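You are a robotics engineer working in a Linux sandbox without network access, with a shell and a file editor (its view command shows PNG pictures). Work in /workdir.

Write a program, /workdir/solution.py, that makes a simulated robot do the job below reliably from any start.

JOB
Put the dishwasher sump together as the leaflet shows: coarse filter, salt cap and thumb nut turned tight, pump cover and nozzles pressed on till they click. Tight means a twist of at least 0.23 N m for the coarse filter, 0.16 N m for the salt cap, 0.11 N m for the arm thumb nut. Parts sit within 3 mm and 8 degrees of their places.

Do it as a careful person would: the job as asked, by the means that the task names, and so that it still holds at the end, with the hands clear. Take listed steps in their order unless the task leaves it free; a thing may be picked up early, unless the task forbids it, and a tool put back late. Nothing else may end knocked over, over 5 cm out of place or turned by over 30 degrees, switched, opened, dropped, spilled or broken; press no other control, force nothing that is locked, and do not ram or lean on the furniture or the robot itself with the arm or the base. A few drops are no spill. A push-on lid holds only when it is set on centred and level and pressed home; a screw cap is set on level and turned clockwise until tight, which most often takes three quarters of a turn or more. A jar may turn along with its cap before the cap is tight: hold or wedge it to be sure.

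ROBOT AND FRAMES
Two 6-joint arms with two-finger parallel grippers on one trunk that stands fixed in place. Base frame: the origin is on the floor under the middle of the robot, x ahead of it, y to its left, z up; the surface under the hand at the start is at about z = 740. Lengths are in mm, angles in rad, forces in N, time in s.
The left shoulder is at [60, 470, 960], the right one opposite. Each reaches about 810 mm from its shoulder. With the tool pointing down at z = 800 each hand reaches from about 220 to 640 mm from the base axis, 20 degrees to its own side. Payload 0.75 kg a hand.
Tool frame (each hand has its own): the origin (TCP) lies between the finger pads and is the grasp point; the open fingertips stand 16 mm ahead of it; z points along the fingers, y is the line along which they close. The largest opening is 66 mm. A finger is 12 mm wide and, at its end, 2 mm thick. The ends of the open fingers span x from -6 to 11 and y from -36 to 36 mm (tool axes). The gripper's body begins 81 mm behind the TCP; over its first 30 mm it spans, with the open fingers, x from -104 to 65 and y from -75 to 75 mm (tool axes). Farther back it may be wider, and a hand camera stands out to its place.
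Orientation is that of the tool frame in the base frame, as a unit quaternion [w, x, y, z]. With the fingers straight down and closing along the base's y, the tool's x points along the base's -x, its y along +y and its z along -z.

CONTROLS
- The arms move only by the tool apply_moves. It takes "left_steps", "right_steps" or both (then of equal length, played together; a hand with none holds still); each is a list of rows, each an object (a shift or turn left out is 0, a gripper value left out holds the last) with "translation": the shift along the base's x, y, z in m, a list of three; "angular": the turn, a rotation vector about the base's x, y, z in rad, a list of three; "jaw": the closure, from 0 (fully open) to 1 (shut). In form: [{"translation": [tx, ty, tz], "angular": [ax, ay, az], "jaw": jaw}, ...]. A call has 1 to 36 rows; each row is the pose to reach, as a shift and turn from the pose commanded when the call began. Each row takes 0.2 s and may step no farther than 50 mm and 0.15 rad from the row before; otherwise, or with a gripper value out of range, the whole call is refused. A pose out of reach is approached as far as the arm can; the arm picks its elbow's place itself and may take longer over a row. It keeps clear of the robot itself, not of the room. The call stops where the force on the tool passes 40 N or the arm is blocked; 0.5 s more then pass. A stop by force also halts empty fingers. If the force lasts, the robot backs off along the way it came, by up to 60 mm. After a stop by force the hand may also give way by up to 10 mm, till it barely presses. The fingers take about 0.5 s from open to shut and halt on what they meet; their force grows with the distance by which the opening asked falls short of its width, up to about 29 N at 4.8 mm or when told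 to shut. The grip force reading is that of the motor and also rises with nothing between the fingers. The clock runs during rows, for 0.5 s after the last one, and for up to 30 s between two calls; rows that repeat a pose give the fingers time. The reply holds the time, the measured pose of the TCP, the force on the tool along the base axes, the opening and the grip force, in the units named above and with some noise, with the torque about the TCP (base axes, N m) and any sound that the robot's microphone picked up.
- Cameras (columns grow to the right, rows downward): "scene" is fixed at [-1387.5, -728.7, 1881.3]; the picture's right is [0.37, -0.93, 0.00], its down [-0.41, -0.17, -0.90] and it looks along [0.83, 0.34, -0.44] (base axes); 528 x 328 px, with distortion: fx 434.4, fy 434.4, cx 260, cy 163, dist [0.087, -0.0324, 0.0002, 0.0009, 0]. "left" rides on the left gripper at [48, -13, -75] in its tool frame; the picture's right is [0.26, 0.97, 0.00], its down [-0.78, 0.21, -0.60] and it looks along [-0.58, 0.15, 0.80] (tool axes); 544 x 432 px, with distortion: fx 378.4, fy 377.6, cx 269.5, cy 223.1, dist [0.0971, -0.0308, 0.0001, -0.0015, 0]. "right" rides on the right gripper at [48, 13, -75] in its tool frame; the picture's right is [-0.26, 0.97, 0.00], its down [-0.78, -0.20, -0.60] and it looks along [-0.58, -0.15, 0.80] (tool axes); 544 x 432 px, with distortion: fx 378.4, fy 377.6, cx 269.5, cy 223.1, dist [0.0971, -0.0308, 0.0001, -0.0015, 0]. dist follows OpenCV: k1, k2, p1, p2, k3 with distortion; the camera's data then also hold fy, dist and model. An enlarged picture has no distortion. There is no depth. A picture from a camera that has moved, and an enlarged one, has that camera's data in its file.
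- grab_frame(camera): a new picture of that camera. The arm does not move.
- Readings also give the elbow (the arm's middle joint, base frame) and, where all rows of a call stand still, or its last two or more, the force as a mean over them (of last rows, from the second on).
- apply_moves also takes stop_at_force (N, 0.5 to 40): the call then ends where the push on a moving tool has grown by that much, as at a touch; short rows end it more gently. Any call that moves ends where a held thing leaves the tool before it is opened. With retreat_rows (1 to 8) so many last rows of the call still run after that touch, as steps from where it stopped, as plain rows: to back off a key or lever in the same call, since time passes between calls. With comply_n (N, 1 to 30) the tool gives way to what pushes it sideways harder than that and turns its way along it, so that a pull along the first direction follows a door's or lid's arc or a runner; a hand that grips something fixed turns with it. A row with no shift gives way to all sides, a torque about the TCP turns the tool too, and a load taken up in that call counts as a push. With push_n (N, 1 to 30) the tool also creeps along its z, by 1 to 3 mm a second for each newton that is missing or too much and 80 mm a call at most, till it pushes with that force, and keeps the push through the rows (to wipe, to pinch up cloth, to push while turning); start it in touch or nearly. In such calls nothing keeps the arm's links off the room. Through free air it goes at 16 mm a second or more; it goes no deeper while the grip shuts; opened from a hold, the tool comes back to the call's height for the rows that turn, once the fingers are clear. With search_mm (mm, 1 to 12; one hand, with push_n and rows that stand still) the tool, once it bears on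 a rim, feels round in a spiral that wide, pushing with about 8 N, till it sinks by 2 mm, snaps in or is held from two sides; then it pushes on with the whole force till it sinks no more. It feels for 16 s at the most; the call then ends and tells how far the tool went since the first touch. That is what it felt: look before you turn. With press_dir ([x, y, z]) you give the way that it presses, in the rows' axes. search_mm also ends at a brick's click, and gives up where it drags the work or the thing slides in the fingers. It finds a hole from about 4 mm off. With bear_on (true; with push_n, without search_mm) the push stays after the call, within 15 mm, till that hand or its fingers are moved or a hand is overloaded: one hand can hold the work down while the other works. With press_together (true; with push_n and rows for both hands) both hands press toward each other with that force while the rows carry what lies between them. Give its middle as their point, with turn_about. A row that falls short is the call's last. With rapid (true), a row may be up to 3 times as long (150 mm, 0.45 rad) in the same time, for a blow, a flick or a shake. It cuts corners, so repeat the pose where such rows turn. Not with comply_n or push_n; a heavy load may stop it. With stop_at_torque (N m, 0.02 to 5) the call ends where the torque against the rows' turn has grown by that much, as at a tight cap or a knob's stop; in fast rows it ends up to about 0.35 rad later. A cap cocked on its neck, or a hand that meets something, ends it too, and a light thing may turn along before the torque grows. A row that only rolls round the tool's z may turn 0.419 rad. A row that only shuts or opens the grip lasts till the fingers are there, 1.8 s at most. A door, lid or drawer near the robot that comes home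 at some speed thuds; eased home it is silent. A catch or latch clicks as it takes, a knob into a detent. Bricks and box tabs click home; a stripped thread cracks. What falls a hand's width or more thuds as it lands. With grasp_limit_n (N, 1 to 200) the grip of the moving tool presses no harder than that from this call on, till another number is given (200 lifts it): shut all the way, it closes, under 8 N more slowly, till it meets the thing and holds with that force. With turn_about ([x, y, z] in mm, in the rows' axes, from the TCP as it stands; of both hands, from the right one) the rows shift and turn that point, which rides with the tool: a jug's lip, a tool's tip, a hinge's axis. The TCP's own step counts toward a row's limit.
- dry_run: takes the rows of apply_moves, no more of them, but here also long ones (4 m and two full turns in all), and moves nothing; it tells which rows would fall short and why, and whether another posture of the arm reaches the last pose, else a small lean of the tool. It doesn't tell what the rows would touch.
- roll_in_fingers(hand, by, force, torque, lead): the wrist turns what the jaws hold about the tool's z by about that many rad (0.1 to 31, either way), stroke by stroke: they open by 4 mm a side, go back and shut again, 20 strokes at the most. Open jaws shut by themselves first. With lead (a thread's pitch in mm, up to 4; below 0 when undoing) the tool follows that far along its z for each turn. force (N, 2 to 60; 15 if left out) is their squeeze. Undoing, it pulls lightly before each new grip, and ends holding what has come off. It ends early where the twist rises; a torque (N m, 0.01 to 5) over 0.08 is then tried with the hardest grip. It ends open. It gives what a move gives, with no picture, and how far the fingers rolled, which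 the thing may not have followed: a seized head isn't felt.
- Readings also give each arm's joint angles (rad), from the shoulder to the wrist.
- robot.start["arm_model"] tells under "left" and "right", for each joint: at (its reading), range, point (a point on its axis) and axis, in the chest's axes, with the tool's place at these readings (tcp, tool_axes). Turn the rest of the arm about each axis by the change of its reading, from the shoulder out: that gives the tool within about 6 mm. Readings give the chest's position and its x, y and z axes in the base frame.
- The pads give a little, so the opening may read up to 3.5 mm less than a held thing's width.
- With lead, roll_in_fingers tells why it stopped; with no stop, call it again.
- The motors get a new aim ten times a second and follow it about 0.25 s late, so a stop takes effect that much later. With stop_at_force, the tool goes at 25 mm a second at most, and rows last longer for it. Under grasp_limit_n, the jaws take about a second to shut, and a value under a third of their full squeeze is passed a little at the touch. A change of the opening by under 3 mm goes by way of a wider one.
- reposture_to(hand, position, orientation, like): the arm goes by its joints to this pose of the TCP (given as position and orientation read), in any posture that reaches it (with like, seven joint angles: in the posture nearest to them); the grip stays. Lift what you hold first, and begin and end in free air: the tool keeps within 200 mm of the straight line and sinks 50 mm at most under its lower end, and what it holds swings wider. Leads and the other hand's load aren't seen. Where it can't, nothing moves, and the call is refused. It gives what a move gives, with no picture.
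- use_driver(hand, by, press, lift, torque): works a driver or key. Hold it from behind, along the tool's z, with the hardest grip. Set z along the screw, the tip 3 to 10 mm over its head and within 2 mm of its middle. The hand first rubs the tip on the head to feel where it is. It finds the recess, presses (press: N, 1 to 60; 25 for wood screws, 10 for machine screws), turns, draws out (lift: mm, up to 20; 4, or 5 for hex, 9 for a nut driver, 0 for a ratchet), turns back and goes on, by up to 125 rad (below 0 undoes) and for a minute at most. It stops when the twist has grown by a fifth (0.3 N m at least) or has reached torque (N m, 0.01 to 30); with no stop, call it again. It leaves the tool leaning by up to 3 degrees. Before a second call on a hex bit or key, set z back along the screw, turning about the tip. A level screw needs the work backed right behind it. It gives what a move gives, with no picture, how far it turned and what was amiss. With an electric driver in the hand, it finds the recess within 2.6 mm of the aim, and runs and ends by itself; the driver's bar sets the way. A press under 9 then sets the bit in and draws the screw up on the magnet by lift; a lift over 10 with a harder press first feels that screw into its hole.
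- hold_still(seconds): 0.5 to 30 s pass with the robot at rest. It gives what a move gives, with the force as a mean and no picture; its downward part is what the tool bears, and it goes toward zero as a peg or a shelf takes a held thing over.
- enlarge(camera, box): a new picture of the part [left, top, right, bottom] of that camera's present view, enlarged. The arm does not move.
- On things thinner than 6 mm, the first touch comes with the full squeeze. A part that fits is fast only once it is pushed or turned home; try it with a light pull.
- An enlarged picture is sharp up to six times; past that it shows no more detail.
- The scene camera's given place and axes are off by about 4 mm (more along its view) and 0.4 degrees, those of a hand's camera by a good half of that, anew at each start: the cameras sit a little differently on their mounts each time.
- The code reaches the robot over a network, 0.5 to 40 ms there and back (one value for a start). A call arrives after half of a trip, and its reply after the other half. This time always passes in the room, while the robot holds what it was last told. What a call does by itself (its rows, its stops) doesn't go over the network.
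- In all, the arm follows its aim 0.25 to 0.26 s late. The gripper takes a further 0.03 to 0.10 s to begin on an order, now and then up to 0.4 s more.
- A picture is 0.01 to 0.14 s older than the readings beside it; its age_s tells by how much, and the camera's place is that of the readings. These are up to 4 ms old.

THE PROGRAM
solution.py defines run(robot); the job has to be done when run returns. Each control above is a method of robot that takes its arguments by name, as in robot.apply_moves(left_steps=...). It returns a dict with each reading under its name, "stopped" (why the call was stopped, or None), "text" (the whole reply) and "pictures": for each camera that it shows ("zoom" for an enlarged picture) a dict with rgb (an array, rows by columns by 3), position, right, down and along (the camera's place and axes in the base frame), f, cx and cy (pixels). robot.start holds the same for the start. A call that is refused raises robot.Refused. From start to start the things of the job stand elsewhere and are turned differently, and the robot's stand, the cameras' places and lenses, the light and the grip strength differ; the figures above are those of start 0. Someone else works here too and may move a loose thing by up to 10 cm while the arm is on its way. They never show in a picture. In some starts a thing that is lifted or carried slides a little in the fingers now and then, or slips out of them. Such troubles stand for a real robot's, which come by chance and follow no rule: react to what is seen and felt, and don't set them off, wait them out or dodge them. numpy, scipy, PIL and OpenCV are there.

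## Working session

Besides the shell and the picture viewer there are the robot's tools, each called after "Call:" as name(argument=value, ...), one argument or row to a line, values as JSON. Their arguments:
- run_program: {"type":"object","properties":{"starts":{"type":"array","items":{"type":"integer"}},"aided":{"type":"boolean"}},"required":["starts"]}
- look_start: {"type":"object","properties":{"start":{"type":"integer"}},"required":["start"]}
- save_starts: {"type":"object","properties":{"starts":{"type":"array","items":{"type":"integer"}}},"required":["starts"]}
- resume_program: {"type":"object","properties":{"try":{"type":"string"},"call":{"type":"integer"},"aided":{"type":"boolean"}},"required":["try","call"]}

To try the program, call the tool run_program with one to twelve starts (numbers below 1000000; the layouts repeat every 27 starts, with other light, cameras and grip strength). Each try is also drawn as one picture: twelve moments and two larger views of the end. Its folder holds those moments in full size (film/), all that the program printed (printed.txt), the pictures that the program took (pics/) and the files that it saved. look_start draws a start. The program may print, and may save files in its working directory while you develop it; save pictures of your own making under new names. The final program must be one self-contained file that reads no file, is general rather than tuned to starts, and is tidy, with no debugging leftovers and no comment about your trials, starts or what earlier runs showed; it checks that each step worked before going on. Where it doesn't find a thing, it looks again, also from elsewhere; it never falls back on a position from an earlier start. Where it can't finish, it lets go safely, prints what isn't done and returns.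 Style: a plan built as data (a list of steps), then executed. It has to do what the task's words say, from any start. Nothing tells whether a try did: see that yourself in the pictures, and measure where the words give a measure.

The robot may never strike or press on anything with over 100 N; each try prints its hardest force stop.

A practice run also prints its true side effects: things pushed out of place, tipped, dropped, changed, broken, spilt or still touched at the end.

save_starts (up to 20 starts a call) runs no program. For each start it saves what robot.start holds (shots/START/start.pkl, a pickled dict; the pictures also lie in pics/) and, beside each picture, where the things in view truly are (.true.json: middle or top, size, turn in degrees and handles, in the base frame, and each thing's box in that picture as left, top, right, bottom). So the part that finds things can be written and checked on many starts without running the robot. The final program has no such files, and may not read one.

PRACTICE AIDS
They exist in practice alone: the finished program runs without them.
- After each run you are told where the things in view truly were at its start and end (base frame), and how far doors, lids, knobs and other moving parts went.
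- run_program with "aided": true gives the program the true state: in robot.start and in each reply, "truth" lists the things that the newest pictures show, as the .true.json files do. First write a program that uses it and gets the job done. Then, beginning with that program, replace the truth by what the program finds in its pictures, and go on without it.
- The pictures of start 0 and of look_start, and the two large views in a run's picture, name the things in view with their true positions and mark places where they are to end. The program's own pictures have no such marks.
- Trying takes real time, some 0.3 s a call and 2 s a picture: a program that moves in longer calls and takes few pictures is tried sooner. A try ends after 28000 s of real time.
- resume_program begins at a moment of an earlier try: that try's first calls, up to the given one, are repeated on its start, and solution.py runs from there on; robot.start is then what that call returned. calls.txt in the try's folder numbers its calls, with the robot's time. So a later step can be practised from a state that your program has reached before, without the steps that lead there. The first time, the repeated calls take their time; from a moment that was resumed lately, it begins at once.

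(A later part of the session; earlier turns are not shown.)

```bash
cd /workdir; wc -l src/*.py dev/*.py; cat mk.sh; cat src/a_geom.py src/b_view.py
```

```text
   201 src/a_geom.py
   175 src/b_view.py
    57 src/c_arm.py
    95 src/d_parts.py
    92 src/e_world.py
   214 src/f_hand.py
   136 src/g_eyes.py
    62 src/h_room.py
   117 src/i_work.py
   140 src/j_route.py
   199 src/k_skills.py
   140 src/l_find.py
   219 src/w_plan.py
    10 dev/a1.py
     5 dev/a2.py
    14 dev/a3.py
    20 dev/a4.py
    20 dev/a5.py
    14 dev/a6.py
    16 dev/b1.py
    13 dev/b2.py
    36 dev/ba0.py
    22 dev/c1.py
    19 dev/c2.py
    23 dev/c3.py
    16 dev/c4.py
    21 dev/cal0.py
    16 dev/cal1.py
    46 dev/cal2.py
    19 dev/d1.py
    13 dev/d2.py
    13 dev/d3.py
    69 dev/dbg.py
     4 dev/ed.py
    13 dev/fing0.py
    21 dev/fing1.py
    42 dev/fing2.py
    24 dev/fk0.py
    15 dev/fl.py
    19 dev/fr0.py
    14 dev/fr1.py
     7 dev/fr2.py
    20 dev/fr3.py
    32 dev/kin.py
    64 dev/lib.py
    19 dev/off.py
    14 dev/p0.py
    66 dev/p1.py
    11 dev/plot.py
    11 dev/rec.py
     7 dev/show.py
    26 dev/sump0.py
     8 dev/sv_get.py
    12 dev/turns.py
    11 dev/v.py
     3 dev/views.py
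    12 dev/vv.py
    58 dev/x1.py
    23 dev/x2.py
    33 dev/x3.py
    38 dev/xh.py
   131 dev/y0.py
    28 dev/y1.py
    46 dev/z0.py
    19 dev/z1.py
     5 dev/z2.py
  3128 total
#!/bin/bash
cd /workdir; cat src/[a-w]_*.py dev/dbg.py "$@" > solution.py; python3 -c "import ast;ast.parse(open('solution.py').read())"
import itertools
import math
from contextlib import contextmanager
from dataclasses import dataclass, replace
from functools import cache, cached_property

import cv2
import numpy as np
from scipy.spatial import ConvexHull
from scipy.spatial.transform import Rotation

# ---------------------------------------------------------------- poses (4 x 4, mm)

UP = np.array([0.0, 0.0, 1.0])


def turn(vector):
    return cv2.Rodrigues(np.asarray(vector, float))[0]


def turn_of(matrix):
    return Rotation.from_matrix(matrix[:3, :3]).as_rotvec()


def pose(position=(0, 0, 0), axes=None, yaw=0.0):
    result = np.eye(4)
    result[:3, :3] = turn(UP * yaw) if axes is None else axes
    result[:3, 3] = position
    return result


def inverse(frame):
    return pose(-frame[:3, :3].T @ frame[:3, 3], frame[:3, :3].T)


def carry(frame, points):
    return np.asarray(points, float) @ frame[:3, :3].T + frame[:3, 3]


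def nudge(twist):
    """The pose of a shift (first three values) and a turn (last three)."""
    return pose(twist[:3], turn(twist[3:]))


def twist_of(frame):
    return np.r_[frame[:3, 3], turn_of(frame)]


def shifted(frame, shift):
    return pose(frame[:3, 3] + shift, frame[:3, :3])


def yaw_of(frame):
    return math.atan2(frame[1, 0], frame[0, 0])


def wrap(angle, period=2 * math.pi):
    return (angle + period / 2) % period - period / 2


def unit(vectors):
    return vectors / np.maximum(np.linalg.norm(vectors, axis=-1, keepdims=True), 1e-9)


def heading(angle):
    return np.array([math.cos(angle), math.sin(angle), 0.0])


# ---------------------------------------------------------------- shapes

class Shape:
    """A solid made of turned profiles and convex blocks. It can be ray-cast and lists its edges."""

    def __init__(self):
        self.bands, self.band_colours = np.zeros((0, 6)), np.zeros((0, 3))
        self.circles, self.lines, self.blocks = [], [], []

    def lathe(self, profile, colour, at=(0, 0)):
        """Add a profile of (radius, height[, shade of the band up to here]) turned about the upright axis."""
        for before, here in zip(profile, profile[1:]):
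            level = abs(here[0] - before[0]) / math.hypot(here[0] - before[0], here[1] - before[1])
            shade = here[2] if len(here) > 2 else 0.78 + 0.22 * level
            self.bands = np.vstack([self.bands, [*at, *before[:2], *here[:2]]])
            self.band_colours = np.vstack([self.band_colours, np.array(colour) * shade])
        self.circles += [(*at, *point[:2]) for point in profile if point[0] > 0]
        return self

    def block(self, corners, colour, holes=()):
        """Add the convex hull of these corners, less upright round holes (x, y, radius)."""
        hull = ConvexHull(corners)
        for face, neighbours in enumerate(hull.neighbors):
            for k, other in enumerate(neighbours):
                if other > face and hull.equations[face, :3] @ hull.equations[other, :3] < 0.9999:
                    self.lines.append(hull.points[np.sort(np.delete(hull.simplices[face], k))])
        planes = np.unique(hull.equations.round(6), axis=0)
        self.blocks.append((planes, np.outer(0.78 + 0.22 * planes[:, 2], colour), holes))
        return self

    def prism(self, outline, low, high, colour, holes=()):
        return self.block([(x, y, z) for z in (low, high) for x, y in outline], colour, holes)

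    def cast(self, origin, rays):
        """Where each ray first meets the solid (in ray lengths; inf if never), and the colour there."""
        depth, colour = np.full(len(rays), np.inf), np.zeros((len(rays), 3))
        with np.errstate(all="ignore"):
            if len(self.bands):
                hits = self._band_hits(origin, rays)
                depth, colour = hits.min(0), self.band_colours[hits.argmin(0)]
            for planes, colours, holes in self.blocks:
                slope = planes[:, :3] @ rays.T
                cross = -(planes[:, :3] @ origin + planes[:, 3])[:, None] / slope
                entry = np.where(slope < 0, cross, -np.inf)
                hit = entry.max(0)
                good = (hit > 0) & (hit < np.where(slope > 0, cross, np.inf).min(0)) & (hit < depth)
                for x, y, radius in holes:
                    good &= np.hypot(origin[0] + hit * rays[:, 0] - x, origin[1] + hit * rays[:, 1] - y) > radius
                depth[good], colour[good] = hit[good], colours[entry.argmax(0)[good]]
        return depth, colour

    def _band_hits(self, origin, rays):
        x, y, r0, z0, r1, z1 = self.bands.T[:, :, None]
        dx, dy, dz = rays.T
        ox, oy, flat = origin[0] - x, origin[1] - y, (z0 == z1)[:, 0]
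        hits = np.full((len(x), len(rays)), np.inf)
        t = (z0[flat] - origin[2]) / dz
        radius = np.hypot(ox[flat] + t * dx, oy[flat] + t * dy)
        hits[flat] = np.where(((radius - r0[flat]) * (radius - r1[flat]) <= 0) & (t > 0), t, np.inf)
        ox, oy, r0, z0, r1, z1 = (value[~flat] for value in (ox, oy, r0, z0, r1, z1))
        flare = (r1 - r0) / (z1 - z0)
        base = r0 + flare * (origin[2] - z0)
        a = dx * dx + dy * dy - (flare * dz) ** 2
        b = ox * dx + oy * dy - base * flare * dz
        root = np.sqrt(b * b - a * (ox * ox + oy * oy - base * base))
        for t in ((root - b) / a, (-root - b) / a):
            z = origin[2] + t * dz
            hits[~flat] = np.minimum(hits[~flat], np.where(((z - z0) * (z - z1) <= 0) & (t > 0), t, np.inf))
        return hits

    def edges(self, eye, spacing):
        """Points and tangents along all creases and along the outlines seen from the eye."""
        lines, points, tangents = list(self.lines), [], []
        for x, y, r0, z0, r1, z1 in self.bands[self.bands[:, 3] != self.bands[:, 5]]:
            away = math.hypot(eye[0] - x, eye[1] - y)
            touch = r0 + (r1 - r0) / (z1 - z0) * (eye[2] - z0)
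            if abs(touch) < away:
                for side in (-1, 1):
                    out = heading(math.atan2(eye[1] - y, eye[0] - x) + side * math.acos(touch / away))
                    lines.append(np.array([(x, y, z0) + r0 * out, (x, y, z1) + r1 * out]))
        for start, end in lines:
            count = int(math.dist(start, end) / spacing + 0.613)
            points.append(start + np.outer((np.arange(count) + 0.5) / max(count, 1), end - start))
            tangents.append(np.tile(unit(end - start), (count, 1)))
        for x, y, radius, z in self.circles:
            angle = np.linspace(0, 2 * math.pi, int(2 * math.pi * radius / spacing) + 4, endpoint=False)
            out = np.c_[np.cos(angle), np.sin(angle), 0 * angle]
            points.append((x, y, z) + radius * out)
            tangents.append(np.cross(UP, out))
        return np.vstack(points), np.vstack(tangents)

    @cached_property
    def skeleton(self):
        """Points along the creases."""
        return self.edges(np.array([0, 0, 1e4]), 5.0)[0]

    @cached_property
    def crests(self):
        """The level edges that stand out as seen from above: points, ways to their high side, and its colours."""
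        eye = np.array([0, 0, 2e4])
        points, tangents = self.edges(eye, 1.5)
        level = abs(tangents[:, 2]) < 0.1
        points = np.tile(points[level], (2, 1))
        ways = np.vstack([side * np.cross(UP, tangents[level]) for side in (-1, 1)])
        depths, colours = self.cast(eye, unit(points + 0.3 * ways - eye))
        over = eye[2] - depths - points[:, 2]
        keep = (abs(over) < 1.2) & (np.roll(over, len(over) // 2) < -2)
        return points[keep], ways[keep], colours[keep]

    @cached_property
    def middle(self):
        return (self.skeleton.min(0) + self.skeleton.max(0)) / 2

    @cached_property
    def radius(self):
        return np.linalg.norm(self.skeleton - self.middle, axis=1).max()

    @cached_property
    def relief(self):
        """Close points all over the top."""
        low, high = self.skeleton.min(0), self.skeleton.max(0)
        eye = np.array([0, 0, 2e4])
        rays = (np.mgrid[low[0]:high[0]:1.4, low[1]:high[1]:1.4, :1].reshape(3, -1).T - eye) / eye[2]
        depth = self.cast(eye, rays)[0]
        return eye + rays[np.isfinite(depth)] * depth[np.isfinite(depth), None]


def rounded(length, width, radius=0.0, at=(0, 0)):
    """The outline of a rectangle with round corners."""
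    return [(at[0] + sx * (length / 2 - radius + radius * math.cos(angle)),
             at[1] + sy * (width / 2 - radius + radius * math.sin(angle)))
            for sx in (-1, 1) for sy in (-1, 1) for angle in np.linspace(0, math.pi / 2, 5 if radius else 1)]


# ---------------------------------------------------------------- pictures and edge fitting

class Picture:
    """One picture with its lens. Points are in the camera's frame: x right, y down, z along."""

    def __init__(self, data):
        self.rgb = cv2.GaussianBlur(np.asarray(data["rgb"], np.float32), (0, 0), 0.7)
        self.size = np.array(self.rgb.shape[1::-1])
        self.focal = np.array([data["f"], data.get("fy", data["f"])], float)
        self.centre = np.array([data["cx"], data["cy"]], float) - 0.5
        self.lens = np.array(data.get("dist", np.zeros(5)), float)
        axes = np.array([data["right"], data["down"], data["along"]], float).T
        self.read = pose(data["position"], Rotation.from_matrix(axes).as_matrix())

    def project(self, points):
        depth = np.maximum(points[..., 2], 1.0)
        x, y = np.clip(points[..., 0] / depth, -1.3, 1.3), np.clip(points[..., 1] / depth, -1.3, 1.3)
        k1, k2, p1, p2, k3 = self.lens
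        r2 = x * x + y * y
        gain = 1 + r2 * (k1 + r2 * (k2 + r2 * k3))
        bent = (x * gain + 2 * p1 * x * y + p2 * (r2 + 2 * x * x), y * gain + p1 * (r2 + 2 * y * y) + 2 * p2 * x * y)
        return np.stack(bent, -1) * self.focal + self.centre

    def rays(self, pixels):
        flat = ((np.asarray(pixels, float) - self.centre) / self.focal).reshape(-1, 1, 2)
        flat = cv2.undistortPoints(flat, np.eye(3), self.lens)[:, 0]
        return np.c_[flat, np.ones(len(flat))]

    def holds(self, pixels, margin=3):
        return ((pixels > margin) & (pixels < self.size - 1 - margin)).all(-1)

    def sample(self, pixels, image=None):
        grid = np.asarray(pixels, np.float32).reshape(len(pixels), -1, 2)
        image = self.rgb if image is None else image
        values = cv2.remap(image, grid, None, cv2.INTER_LINEAR, borderMode=cv2.BORDER_REPLICATE)
        return values.reshape(np.shape(pixels)[:-1] + image.shape[2:])


def cast_all(things, rays):
    """Depth, colour and index of what each ray meets first among (shape, pose in the camera) pairs."""
    depth, colour, index = np.full(len(rays), np.inf), np.zeros((len(rays), 3)), np.full(len(rays), -1)
    for k, (shape, frame) in enumerate(things):
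        hit, paint = shape.cast(inverse(frame)[:3, 3], rays @ frame[:3, :3])
        nearer = hit < depth
        depth[nearer], colour[nearer], index[nearer] = hit[nearer], paint[nearer], k
    return depth, colour, index


@dataclass
class Fit:
    frame: np.ndarray       # the shape's pose in the camera
    weight: np.ndarray      # what the edges tell about its six twists (inverse covariance)
    pull: np.ndarray        # which way they would still move it (weight times twist)
    share: float            # the share of the expected edges that were found
    count: int              # how many were expected


class Outline:
    """The edges of a shape that a picture should show, each with the change of colour across it."""

    def __init__(self, picture, shape, frame, others=(), spacing=4.0, clear=2.0):
        self.picture, self.frame = picture, frame
        self.step = spacing * np.linalg.norm(frame[:3, 3]) / picture.focal[0]
        points, tangents = shape.edges(inverse(frame)[:3, 3], self.step)
        seen = carry(frame, points)
        self.index = np.flatnonzero(picture.holds(picture.project(seen)) & (seen[:, 2] > 20))
        points, tangents, seen = points[self.index], tangents[self.index], seen[self.index]
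        along = unit(picture.project(carry(frame, points + 0.1 * tangents)) - picture.project(seen))
        self.points, self.normals = points, along[:, ::-1] * (-1, 1)
        self.change, self.known = np.zeros((len(points), 3)), np.zeros(len(points), bool)
        if not len(points):
            return
        rays = seen / seen[:, 2:]
        aside = np.c_[self.normals / picture.focal, np.zeros(len(rays))]
        things = [(shape, frame), *others]
        depth, colour, index = (value.reshape(3, len(rays), *value.shape[1:]) for value in
                                cast_all(things, np.vstack([rays, rays - 0.4 * aside, rays + 0.4 * aside])))
        self.change, self.known = colour[2] - colour[1], (index[1:] >= 0).all(0)
        keep = (depth[0] > seen[:, 2] - 0.6) & (index[1:] == 0).any(0)
        keep &= ~self.known | (np.linalg.norm(self.change, axis=1) > 18)
        if others:
            wide = cast_all(others, np.vstack([rays - clear * aside, rays + clear * aside]))[0].reshape(2, -1)
            keep &= wide.min(0) > seen[:, 2] - 0.6
        self.select(keep)

    def select(self, keep):
        for name in ("points", "normals", "change", "known", "index"):
            setattr(self, name, getattr(self, name)[keep])
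        return self

    def pixels(self, frame=None):
        return self.picture.project(carry(self.frame if frame is None else frame, self.points))

    def slopes(self):
        """How far each edge moves across itself (pixels) for each of the shape's six twists."""
        base, steps = self.pixels(), np.diag([0.01] * 3 + [1e-4] * 3)
        return np.stack([((self.pixels(self.frame @ nudge(step)) - base) * self.normals).sum(1) / step.sum()
                         for step in steps], 1)

    def strength(self, gradient):
        """How well these colour gradients (edges x places x 3) suit each edge."""
        signed = (gradient * unit(self.change)[:, None]).sum(2)
        return np.where(self.known[:, None], signed, np.linalg.norm(gradient, axis=2))

    def crossings(self, reach):
        """The strength of the edges found across each expected one, and how far off they lie."""
        offsets = np.arange(-reach - 2, reach + 3.0)
        along = self.normals[:, ::-1] * (-1, 1)
        grid = self.pixels()[:, None] + self.normals[:, None] * offsets[:, None]
        profile = sum(self.picture.sample(grid + k * along[:, None]) for k in (-1.5, 0, 1.5)) / 3
        strength = self.strength((profile[:, 2:] - profile[:, :-2]) / 2)
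        before, here, after = strength[:, :-2], strength[:, 1:-1], strength[:, 2:]
        peak = (here > before) & (here >= after) & (here > 2.0)
        fine = 0.5 * (before - after) / np.minimum(before - 2 * here + after, -1e-6)
        return np.where(peak, here, 0.0), offsets[2:-2] + np.where(peak, fine, 0.0)

    def best_shift(self, reach):
        """The shift of the whole outline in the picture (pixels) that suits best."""
        image = cv2.GaussianBlur(self.picture.rgb, (0, 0), 1.0)
        steps = np.arange(-reach, reach + 1, max(1.5, reach / 18))
        shifts = np.stack(np.meshgrid(steps, steps), -1).reshape(-1, 2)
        grid = self.pixels()[:, None] + shifts
        across = 1.2 * self.normals[:, None]
        strength = self.strength(self.picture.sample(grid + across, image) - self.picture.sample(grid - across, image))
        return shifts[np.tanh(strength / 16).sum(0).argmax()]

    def adjust(self, reach, prior, stiffness):
        """Move the shape to the edges found within reach (pixels), held toward a prior pose by that stiffness."""
        slopes, (strength, offsets) = self.slopes(), self.crossings(reach)
        drift, twist, rows = twist_of(inverse(prior) @ self.frame), np.zeros(6), np.arange(len(slopes))
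        for slack in np.geomspace(reach * 0.7, max(0.8, reach / 5), 6):
            merits = np.tanh(strength / 10) * np.exp(-0.5 * ((offsets - (slopes @ twist)[:, None]) / slack) ** 2)
            found, merit = offsets[rows, merits.argmax(1)], merits.max(1)
            weight, pull = slopes.T @ (slopes * merit[:, None]), slopes.T @ (merit * found)
            twist = np.linalg.solve(weight + stiffness, pull - stiffness @ drift)
        share = np.mean((np.abs(found - slopes @ twist) < 1.2 + self.picture.focal[0] / 2000) & (merit > 0.12))
        return Fit(self.frame @ nudge(twist), weight, pull - weight @ twist, float(share), len(found))


def fit_from(picture, shape, frame, prior, stiffness, blur, others):
    """Fit a shape's edges, beginning at a pose that may be off by the blur (pixels)."""
    fit = Fit(prior, np.zeros((6, 6)), np.zeros(6), 0.0, 0)
    for stage, reach in enumerate((14, 8, 5, 3)[int(blur < 9) + int(blur < 2):]):
        outline = Outline(picture, shape, frame, others)
        if stage == 0 and blur > 3.5 and len(outline.points) >= 8:
            slopes, across = outline.slopes(), outline.normals @ outline.best_shift(min(3 * blur, 90))
            frame = frame @ nudge(np.linalg.solve(slopes.T @ slopes + stiffness, slopes.T @ across))
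            outline = Outline(picture, shape, frame, others)
        if len(outline.points) < 8:
            break
        fit = outline.adjust(reach, prior, stiffness)
        frame = fit.frame
    return fit


def fit_shape(picture, shape, prior, doubt, others=()):
    """Fit a shape's edges to a picture, given its expected pose and the covariance of its six twists."""
    best, outline = Fit(prior, np.zeros((6, 6)), np.zeros(6), 0.0, 0), Outline(picture, shape, prior, others)
    if len(outline.points) < 8:
        return best
    root = np.linalg.cholesky(doubt)
    moves = outline.slopes() @ root
    blur = np.quantile(np.linalg.norm(moves, axis=1), 0.8)
    bends = moves - outline.normals @ np.linalg.lstsq(outline.normals, moves, rcond=None)[0]
    _, sizes, modes = np.linalg.svd(bends / math.sqrt(len(bends)), full_matrices=False)
    starts = [(prior, min(blur, 3))] + [(prior, blur)] * int(blur > 3)
    starts += [(prior @ nudge(way * root @ mode), blur) for mode in modes[sizes > 1.5] for way in (-1.5, 1.5)]
    for frame, reach in starts:
        fit = fit_from(picture, shape, frame, prior, np.linalg.inv(doubt), reach, others)
        if fit.count and (not best.count or fit.share > best.share + 0.05 + 4 / fit.count):
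            best = fit
        if best.share > 0.8:
            break
    return best
```

```bash
cd /workdir; cat src/d_parts.py src/e_world.py
```

```text
# ---------------------------------------------------------------- the things of the job (mm, from their feet)

DECK, GREY = 46.0, (160, 160, 160)
FILTER_NECK, SALT_NECK, PUMP_WELL, SPINDLE, PIN = (-68, -8), (86, -32), (10, -44), (10, 34), (-96, 44)
INNER_PEG, OUTER_PEG, BLADE = 60.0, 106.0, 12.0


def sump_shape():
    grey, holes = GREY, [(*FILTER_NECK, 23.2), (*SALT_NECK, 19.8)]
    shape = Shape().prism(rounded(240, 150, 10.2), 41.2, DECK, grey, holes)
    shape.prism(rounded(228.6, 138.8, 2), 3.6, 41.2, np.multiply(grey, 0.75), holes)
    shape.lathe([(26, DECK), (26, 56.5), (23.2, 56.5, 1.08), (23.2, 7, 0.55), (0, 7, 0.35)], grey, FILTER_NECK)
    shape.lathe([(23.8, DECK), (23.8, 61.7), (19.8, 61.7, 1.08), (19.8, 35, 0.55), (0, 35, 0.4)], grey, SALT_NECK)
    shape.lathe([(21.5, DECK), (21.5, 55.8, 0.55), (19.3, 55.8, 0.72), (19.3, DECK + 0.1, 0.35),
                 (2, DECK + 0.1, 0.8), (2, 61.4, 0.7), (0, 61.4, 1.3)], grey, PUMP_WELL)
    shape.lathe([(17.9, DECK), (13.4, 55, 0.88), (13.4, 84, 0.88), (6.9, 84, 1), (6.9, 116.3, 0.85), (0, 116.3, 1.05)],
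                grey, SPINDLE)
    shape.lathe([(2.7, DECK), (2.7, 56.8), (0, 56.8, 1.1)], grey, PIN)
    for y in (-60, 60):
        shape.prism(rounded(76, 4.4, 0, (-68, y)), DECK, 50.2, grey)
    return shape


def rest_shape():
    wood = (205, 160, 100)
    shape = Shape().prism(rounded(34, 66), 0, 3, np.multiply(wood, 0.85))
    for x in (-14.1, 14.1):
        shape.prism(rounded(5.8, 66, 0, (x, 0)), 3, 9, wood)
    return shape


def screen_shape():
    mesh, holes = (135, 135, 130), [(0, -8, 26.8), (-28, 44, 3.9)]
    shape = Shape().prism(rounded(84, 128, 8), 0, 2.2, mesh, holes)
    for x, y, radius in holes:
        shape.lathe([(radius, 2.2), (radius, 0)], mesh, (x, y))
    return shape.prism(rounded(32, 8, 0, (10, 42)), 2.2, 20, (70, 72, 75))


def spray_arm_shape():
    grey = (165, 168, 170)
    shape = Shape().lathe([(18, 0), (18, 12.8), (7.4, 12.8, 1), (7.4, 0, 0.5)], grey)
    for side in (-1, 1):
        widths = ((12, 12.4), (45.2, 15.5), (116, 11.1), (121.5, 6.3))
        shape.prism([(side * x, edge * y) for x, y in widths for edge in (-1, 1)], 1.7, 10.65, grey)
        for peg in (INNER_PEG, OUTER_PEG):
            shape.lathe([(3.9, BLADE), (3.9, 18.4), (0, 18.4)], (85, 88, 95), (side * peg, 0))
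    return shape


def round_shape(colour, *profile):
    return Shape().lathe(profile, colour)


def nozzle_shape(colour, height):
    return round_shape(colour, (8, 0), (8, height - 4, 0.75), (4.5, height, 0.9), (1.55, height, 1), (0, height, 0.25))


def finger_shape(opening):
    shape = Shape()
    for side in (-1, 1):
        tip = [(x, side * (opening / 2 + y), 15.65) for x in (-1.64, 8.39) for y in (0, 1.8)]
        root = [(x, side * (opening / 2 + y), -42) for x in (-21.7, 19.95) for y in (5.5, 27.1)]
        shape.block(tip + root, (45, 45, 45))
    return shape


def knuckle_shape(opening):
    shape, profile = Shape(), ((17, -36), (26, -46), (28, -56), (22, -72), (-30, -72), (-30, -45))
    for side in (-1, 1):
        shape.block([(x, side * (opening / 2 + y), z) for x, z in profile for y in (6, 27)], (45, 45, 45))
    return shape


SHAPES = {
    "sump": sump_shape(),
    "seal rest": rest_shape(),
    "seal": round_shape((40, 40, 38), *[(28.4 + round(2 * math.sin(k * math.pi / 4), 6),
                                         2 - round(2 * math.cos(k * math.pi / 4), 6), 1) for k in range(9)]),
    "impeller": round_shape((215, 200, 155), (16.6, 0), (16.6, 2.2, 0.9), (6.3, 2.2, 0.9), (6.3, 26, 0.9),
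                            (2.75, 26, 0.9), (2.75, 1, 0.4)),
    "flat screen": screen_shape(),
    "pump cover": round_shape((228, 226, 218), (25.4, 0), (25.4, 28.9, 0.82), (24, 30.3, 0.92), (8.5, 30.3, 1),
                              (8.5, 32, 0.9), (0, 32, 1)),
    "fine filter": round_shape((225, 225, 215), (22.8, 0), (22.8, 58, 0.9), (19.8, 58, 1), (19.8, 2, 0.6), (0, 2, 0.3)),
    "salt cap": round_shape((80, 165, 80), (28.2, 0), (28.2, 17.5, 0.7), (27, 19, 0.8), (0, 19, 1)),
    "bearing ring": round_shape((200, 60, 50), (13.8, 0), (13.8, 9, 0.7), (7.4, 9, 1), (7.4, 0, 0.5)),
    "coarse filter": round_shape((40, 135, 130), (18.5, 0), (18.5, 45.3, 0.6), (25.6, 45.3, 0.6), (25.6, 51.2, 0.8),
                                 (16, 51.2, 1), (16, 2, 0.5)).prism(rounded(44, 8), 51.2, 65, (40, 135, 130)),
    "spray arm": spray_arm_shape(),
    "thumb nut": round_shape((95, 96, 98), (14.8, 0), (14.8, 15, 0.55), (13.1, 17, 0.7), (0, 17, 1)),
    "blue nozzle": nozzle_shape((55, 100, 190), 15),
    "orange nozzle": nozzle_shape((250, 140, 50), 19),
}

# ---------------------------------------------------------------- what is known, and how well (a Kalman filter)

def adjoint(frame):
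    """Turns a twist given in a frame into the same twist in that frame's parent."""
    axes = frame[:3, :3]
    return np.block([[axes, np.cross(np.eye(3), frame[:3, 3]) @ axes], [np.zeros((3, 3)), axes]])


def covariance(spread, about):
    """The covariance of twists that spread so far along and round the axes of a frame."""
    return adjoint(about) @ np.diag(np.square(spread)) @ adjoint(about).T


class World:
    """The joint errors of both arms and the poses of all things, with their common covariance."""

    def __init__(self):
        self.members, self.doubt = [], np.zeros((0, 0))

    def admit(self, member, spread):
        """Take in a member with six unknowns, and tell where they stand among all."""
        self.members.append(member)
        self.doubt = np.pad(self.doubt, (0, 6))
        slots = slice(len(self.doubt) - 6, len(self.doubt))
        self.loosen(slots, spread)
        return slots

    def loosen(self, slots, spread, about=np.eye(4)):
        self.doubt[slots, slots] += covariance(spread, about)

    def between(self, base, thing):
        """A thing's pose in another, and how its twist depends on the unknowns."""
        (here, here_slopes), (there, there_slopes) = base.locate(), thing.locate()
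        frame = inverse(here) @ there
        return frame, there_slopes - adjoint(inverse(frame)) @ here_slopes

    def learn(self, base, thing, frame, weight, pull=np.zeros(6)):
        """Take in a measure of a thing's pose in another; the weight is its inverse covariance."""
        change = np.zeros(len(self.doubt))
        for _ in range(3):
            expected, slopes = self.between(base, thing)
            gain = self.doubt @ slopes.T @ np.linalg.inv(np.eye(6) + weight @ slopes @ self.doubt @ slopes.T)
            step = gain @ (weight @ (twist_of(inverse(expected) @ frame) + slopes @ change) + pull) - change
            for member in self.members:
                member.correct(step[member.slots])
            change += step
        self.doubt -= gain @ weight @ slopes @ self.doubt
        self.doubt = (self.doubt + self.doubt.T) / 2


class Thing:
    """Something with a pose in its parent: the room (None), a hand or another thing."""

    def __init__(self, world, name, parent, frame, spread):
        self.world, self.name, self.parent, self.frame = world, name, parent, frame
        self.slots = world.admit(self, spread)

    @property
    def shape(self):
        return SHAPES[self.name]

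    def locate(self):
        if self.parent is None:
            frame, slopes = self.frame, np.zeros((6, len(self.world.doubt)))
        else:
            frame, slopes = self.parent.locate()
            frame, slopes = frame @ self.frame, adjoint(inverse(self.frame)) @ slopes
        slopes[:, self.slots] += np.eye(6)
        return frame, slopes

    def pose(self):
        return self.frame if self.parent is None else self.parent.pose() @ self.frame

    def correct(self, twist):
        self.frame = self.frame @ nudge(twist)

    def loosen(self, spread, about=np.eye(4)):
        self.world.loosen(self.slots, spread, about)

    def hand_to(self, parent):
        """From now on it rides with another parent."""
        frame, slopes = self.world.between(parent, self)
        mapping = np.eye(len(self.world.doubt))
        mapping[self.slots] = slopes
        self.parent, self.frame, self.world.doubt = parent, frame, mapping @ self.world.doubt @ mapping.T

    def put(self, parent, frame, spread, about=np.eye(4)):
        """Forget where it was: it is about here."""
        self.parent, self.frame = parent, frame
        self.world.doubt[self.slots], self.world.doubt[:, self.slots] = 0, 0
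        self.loosen(spread, about)
```

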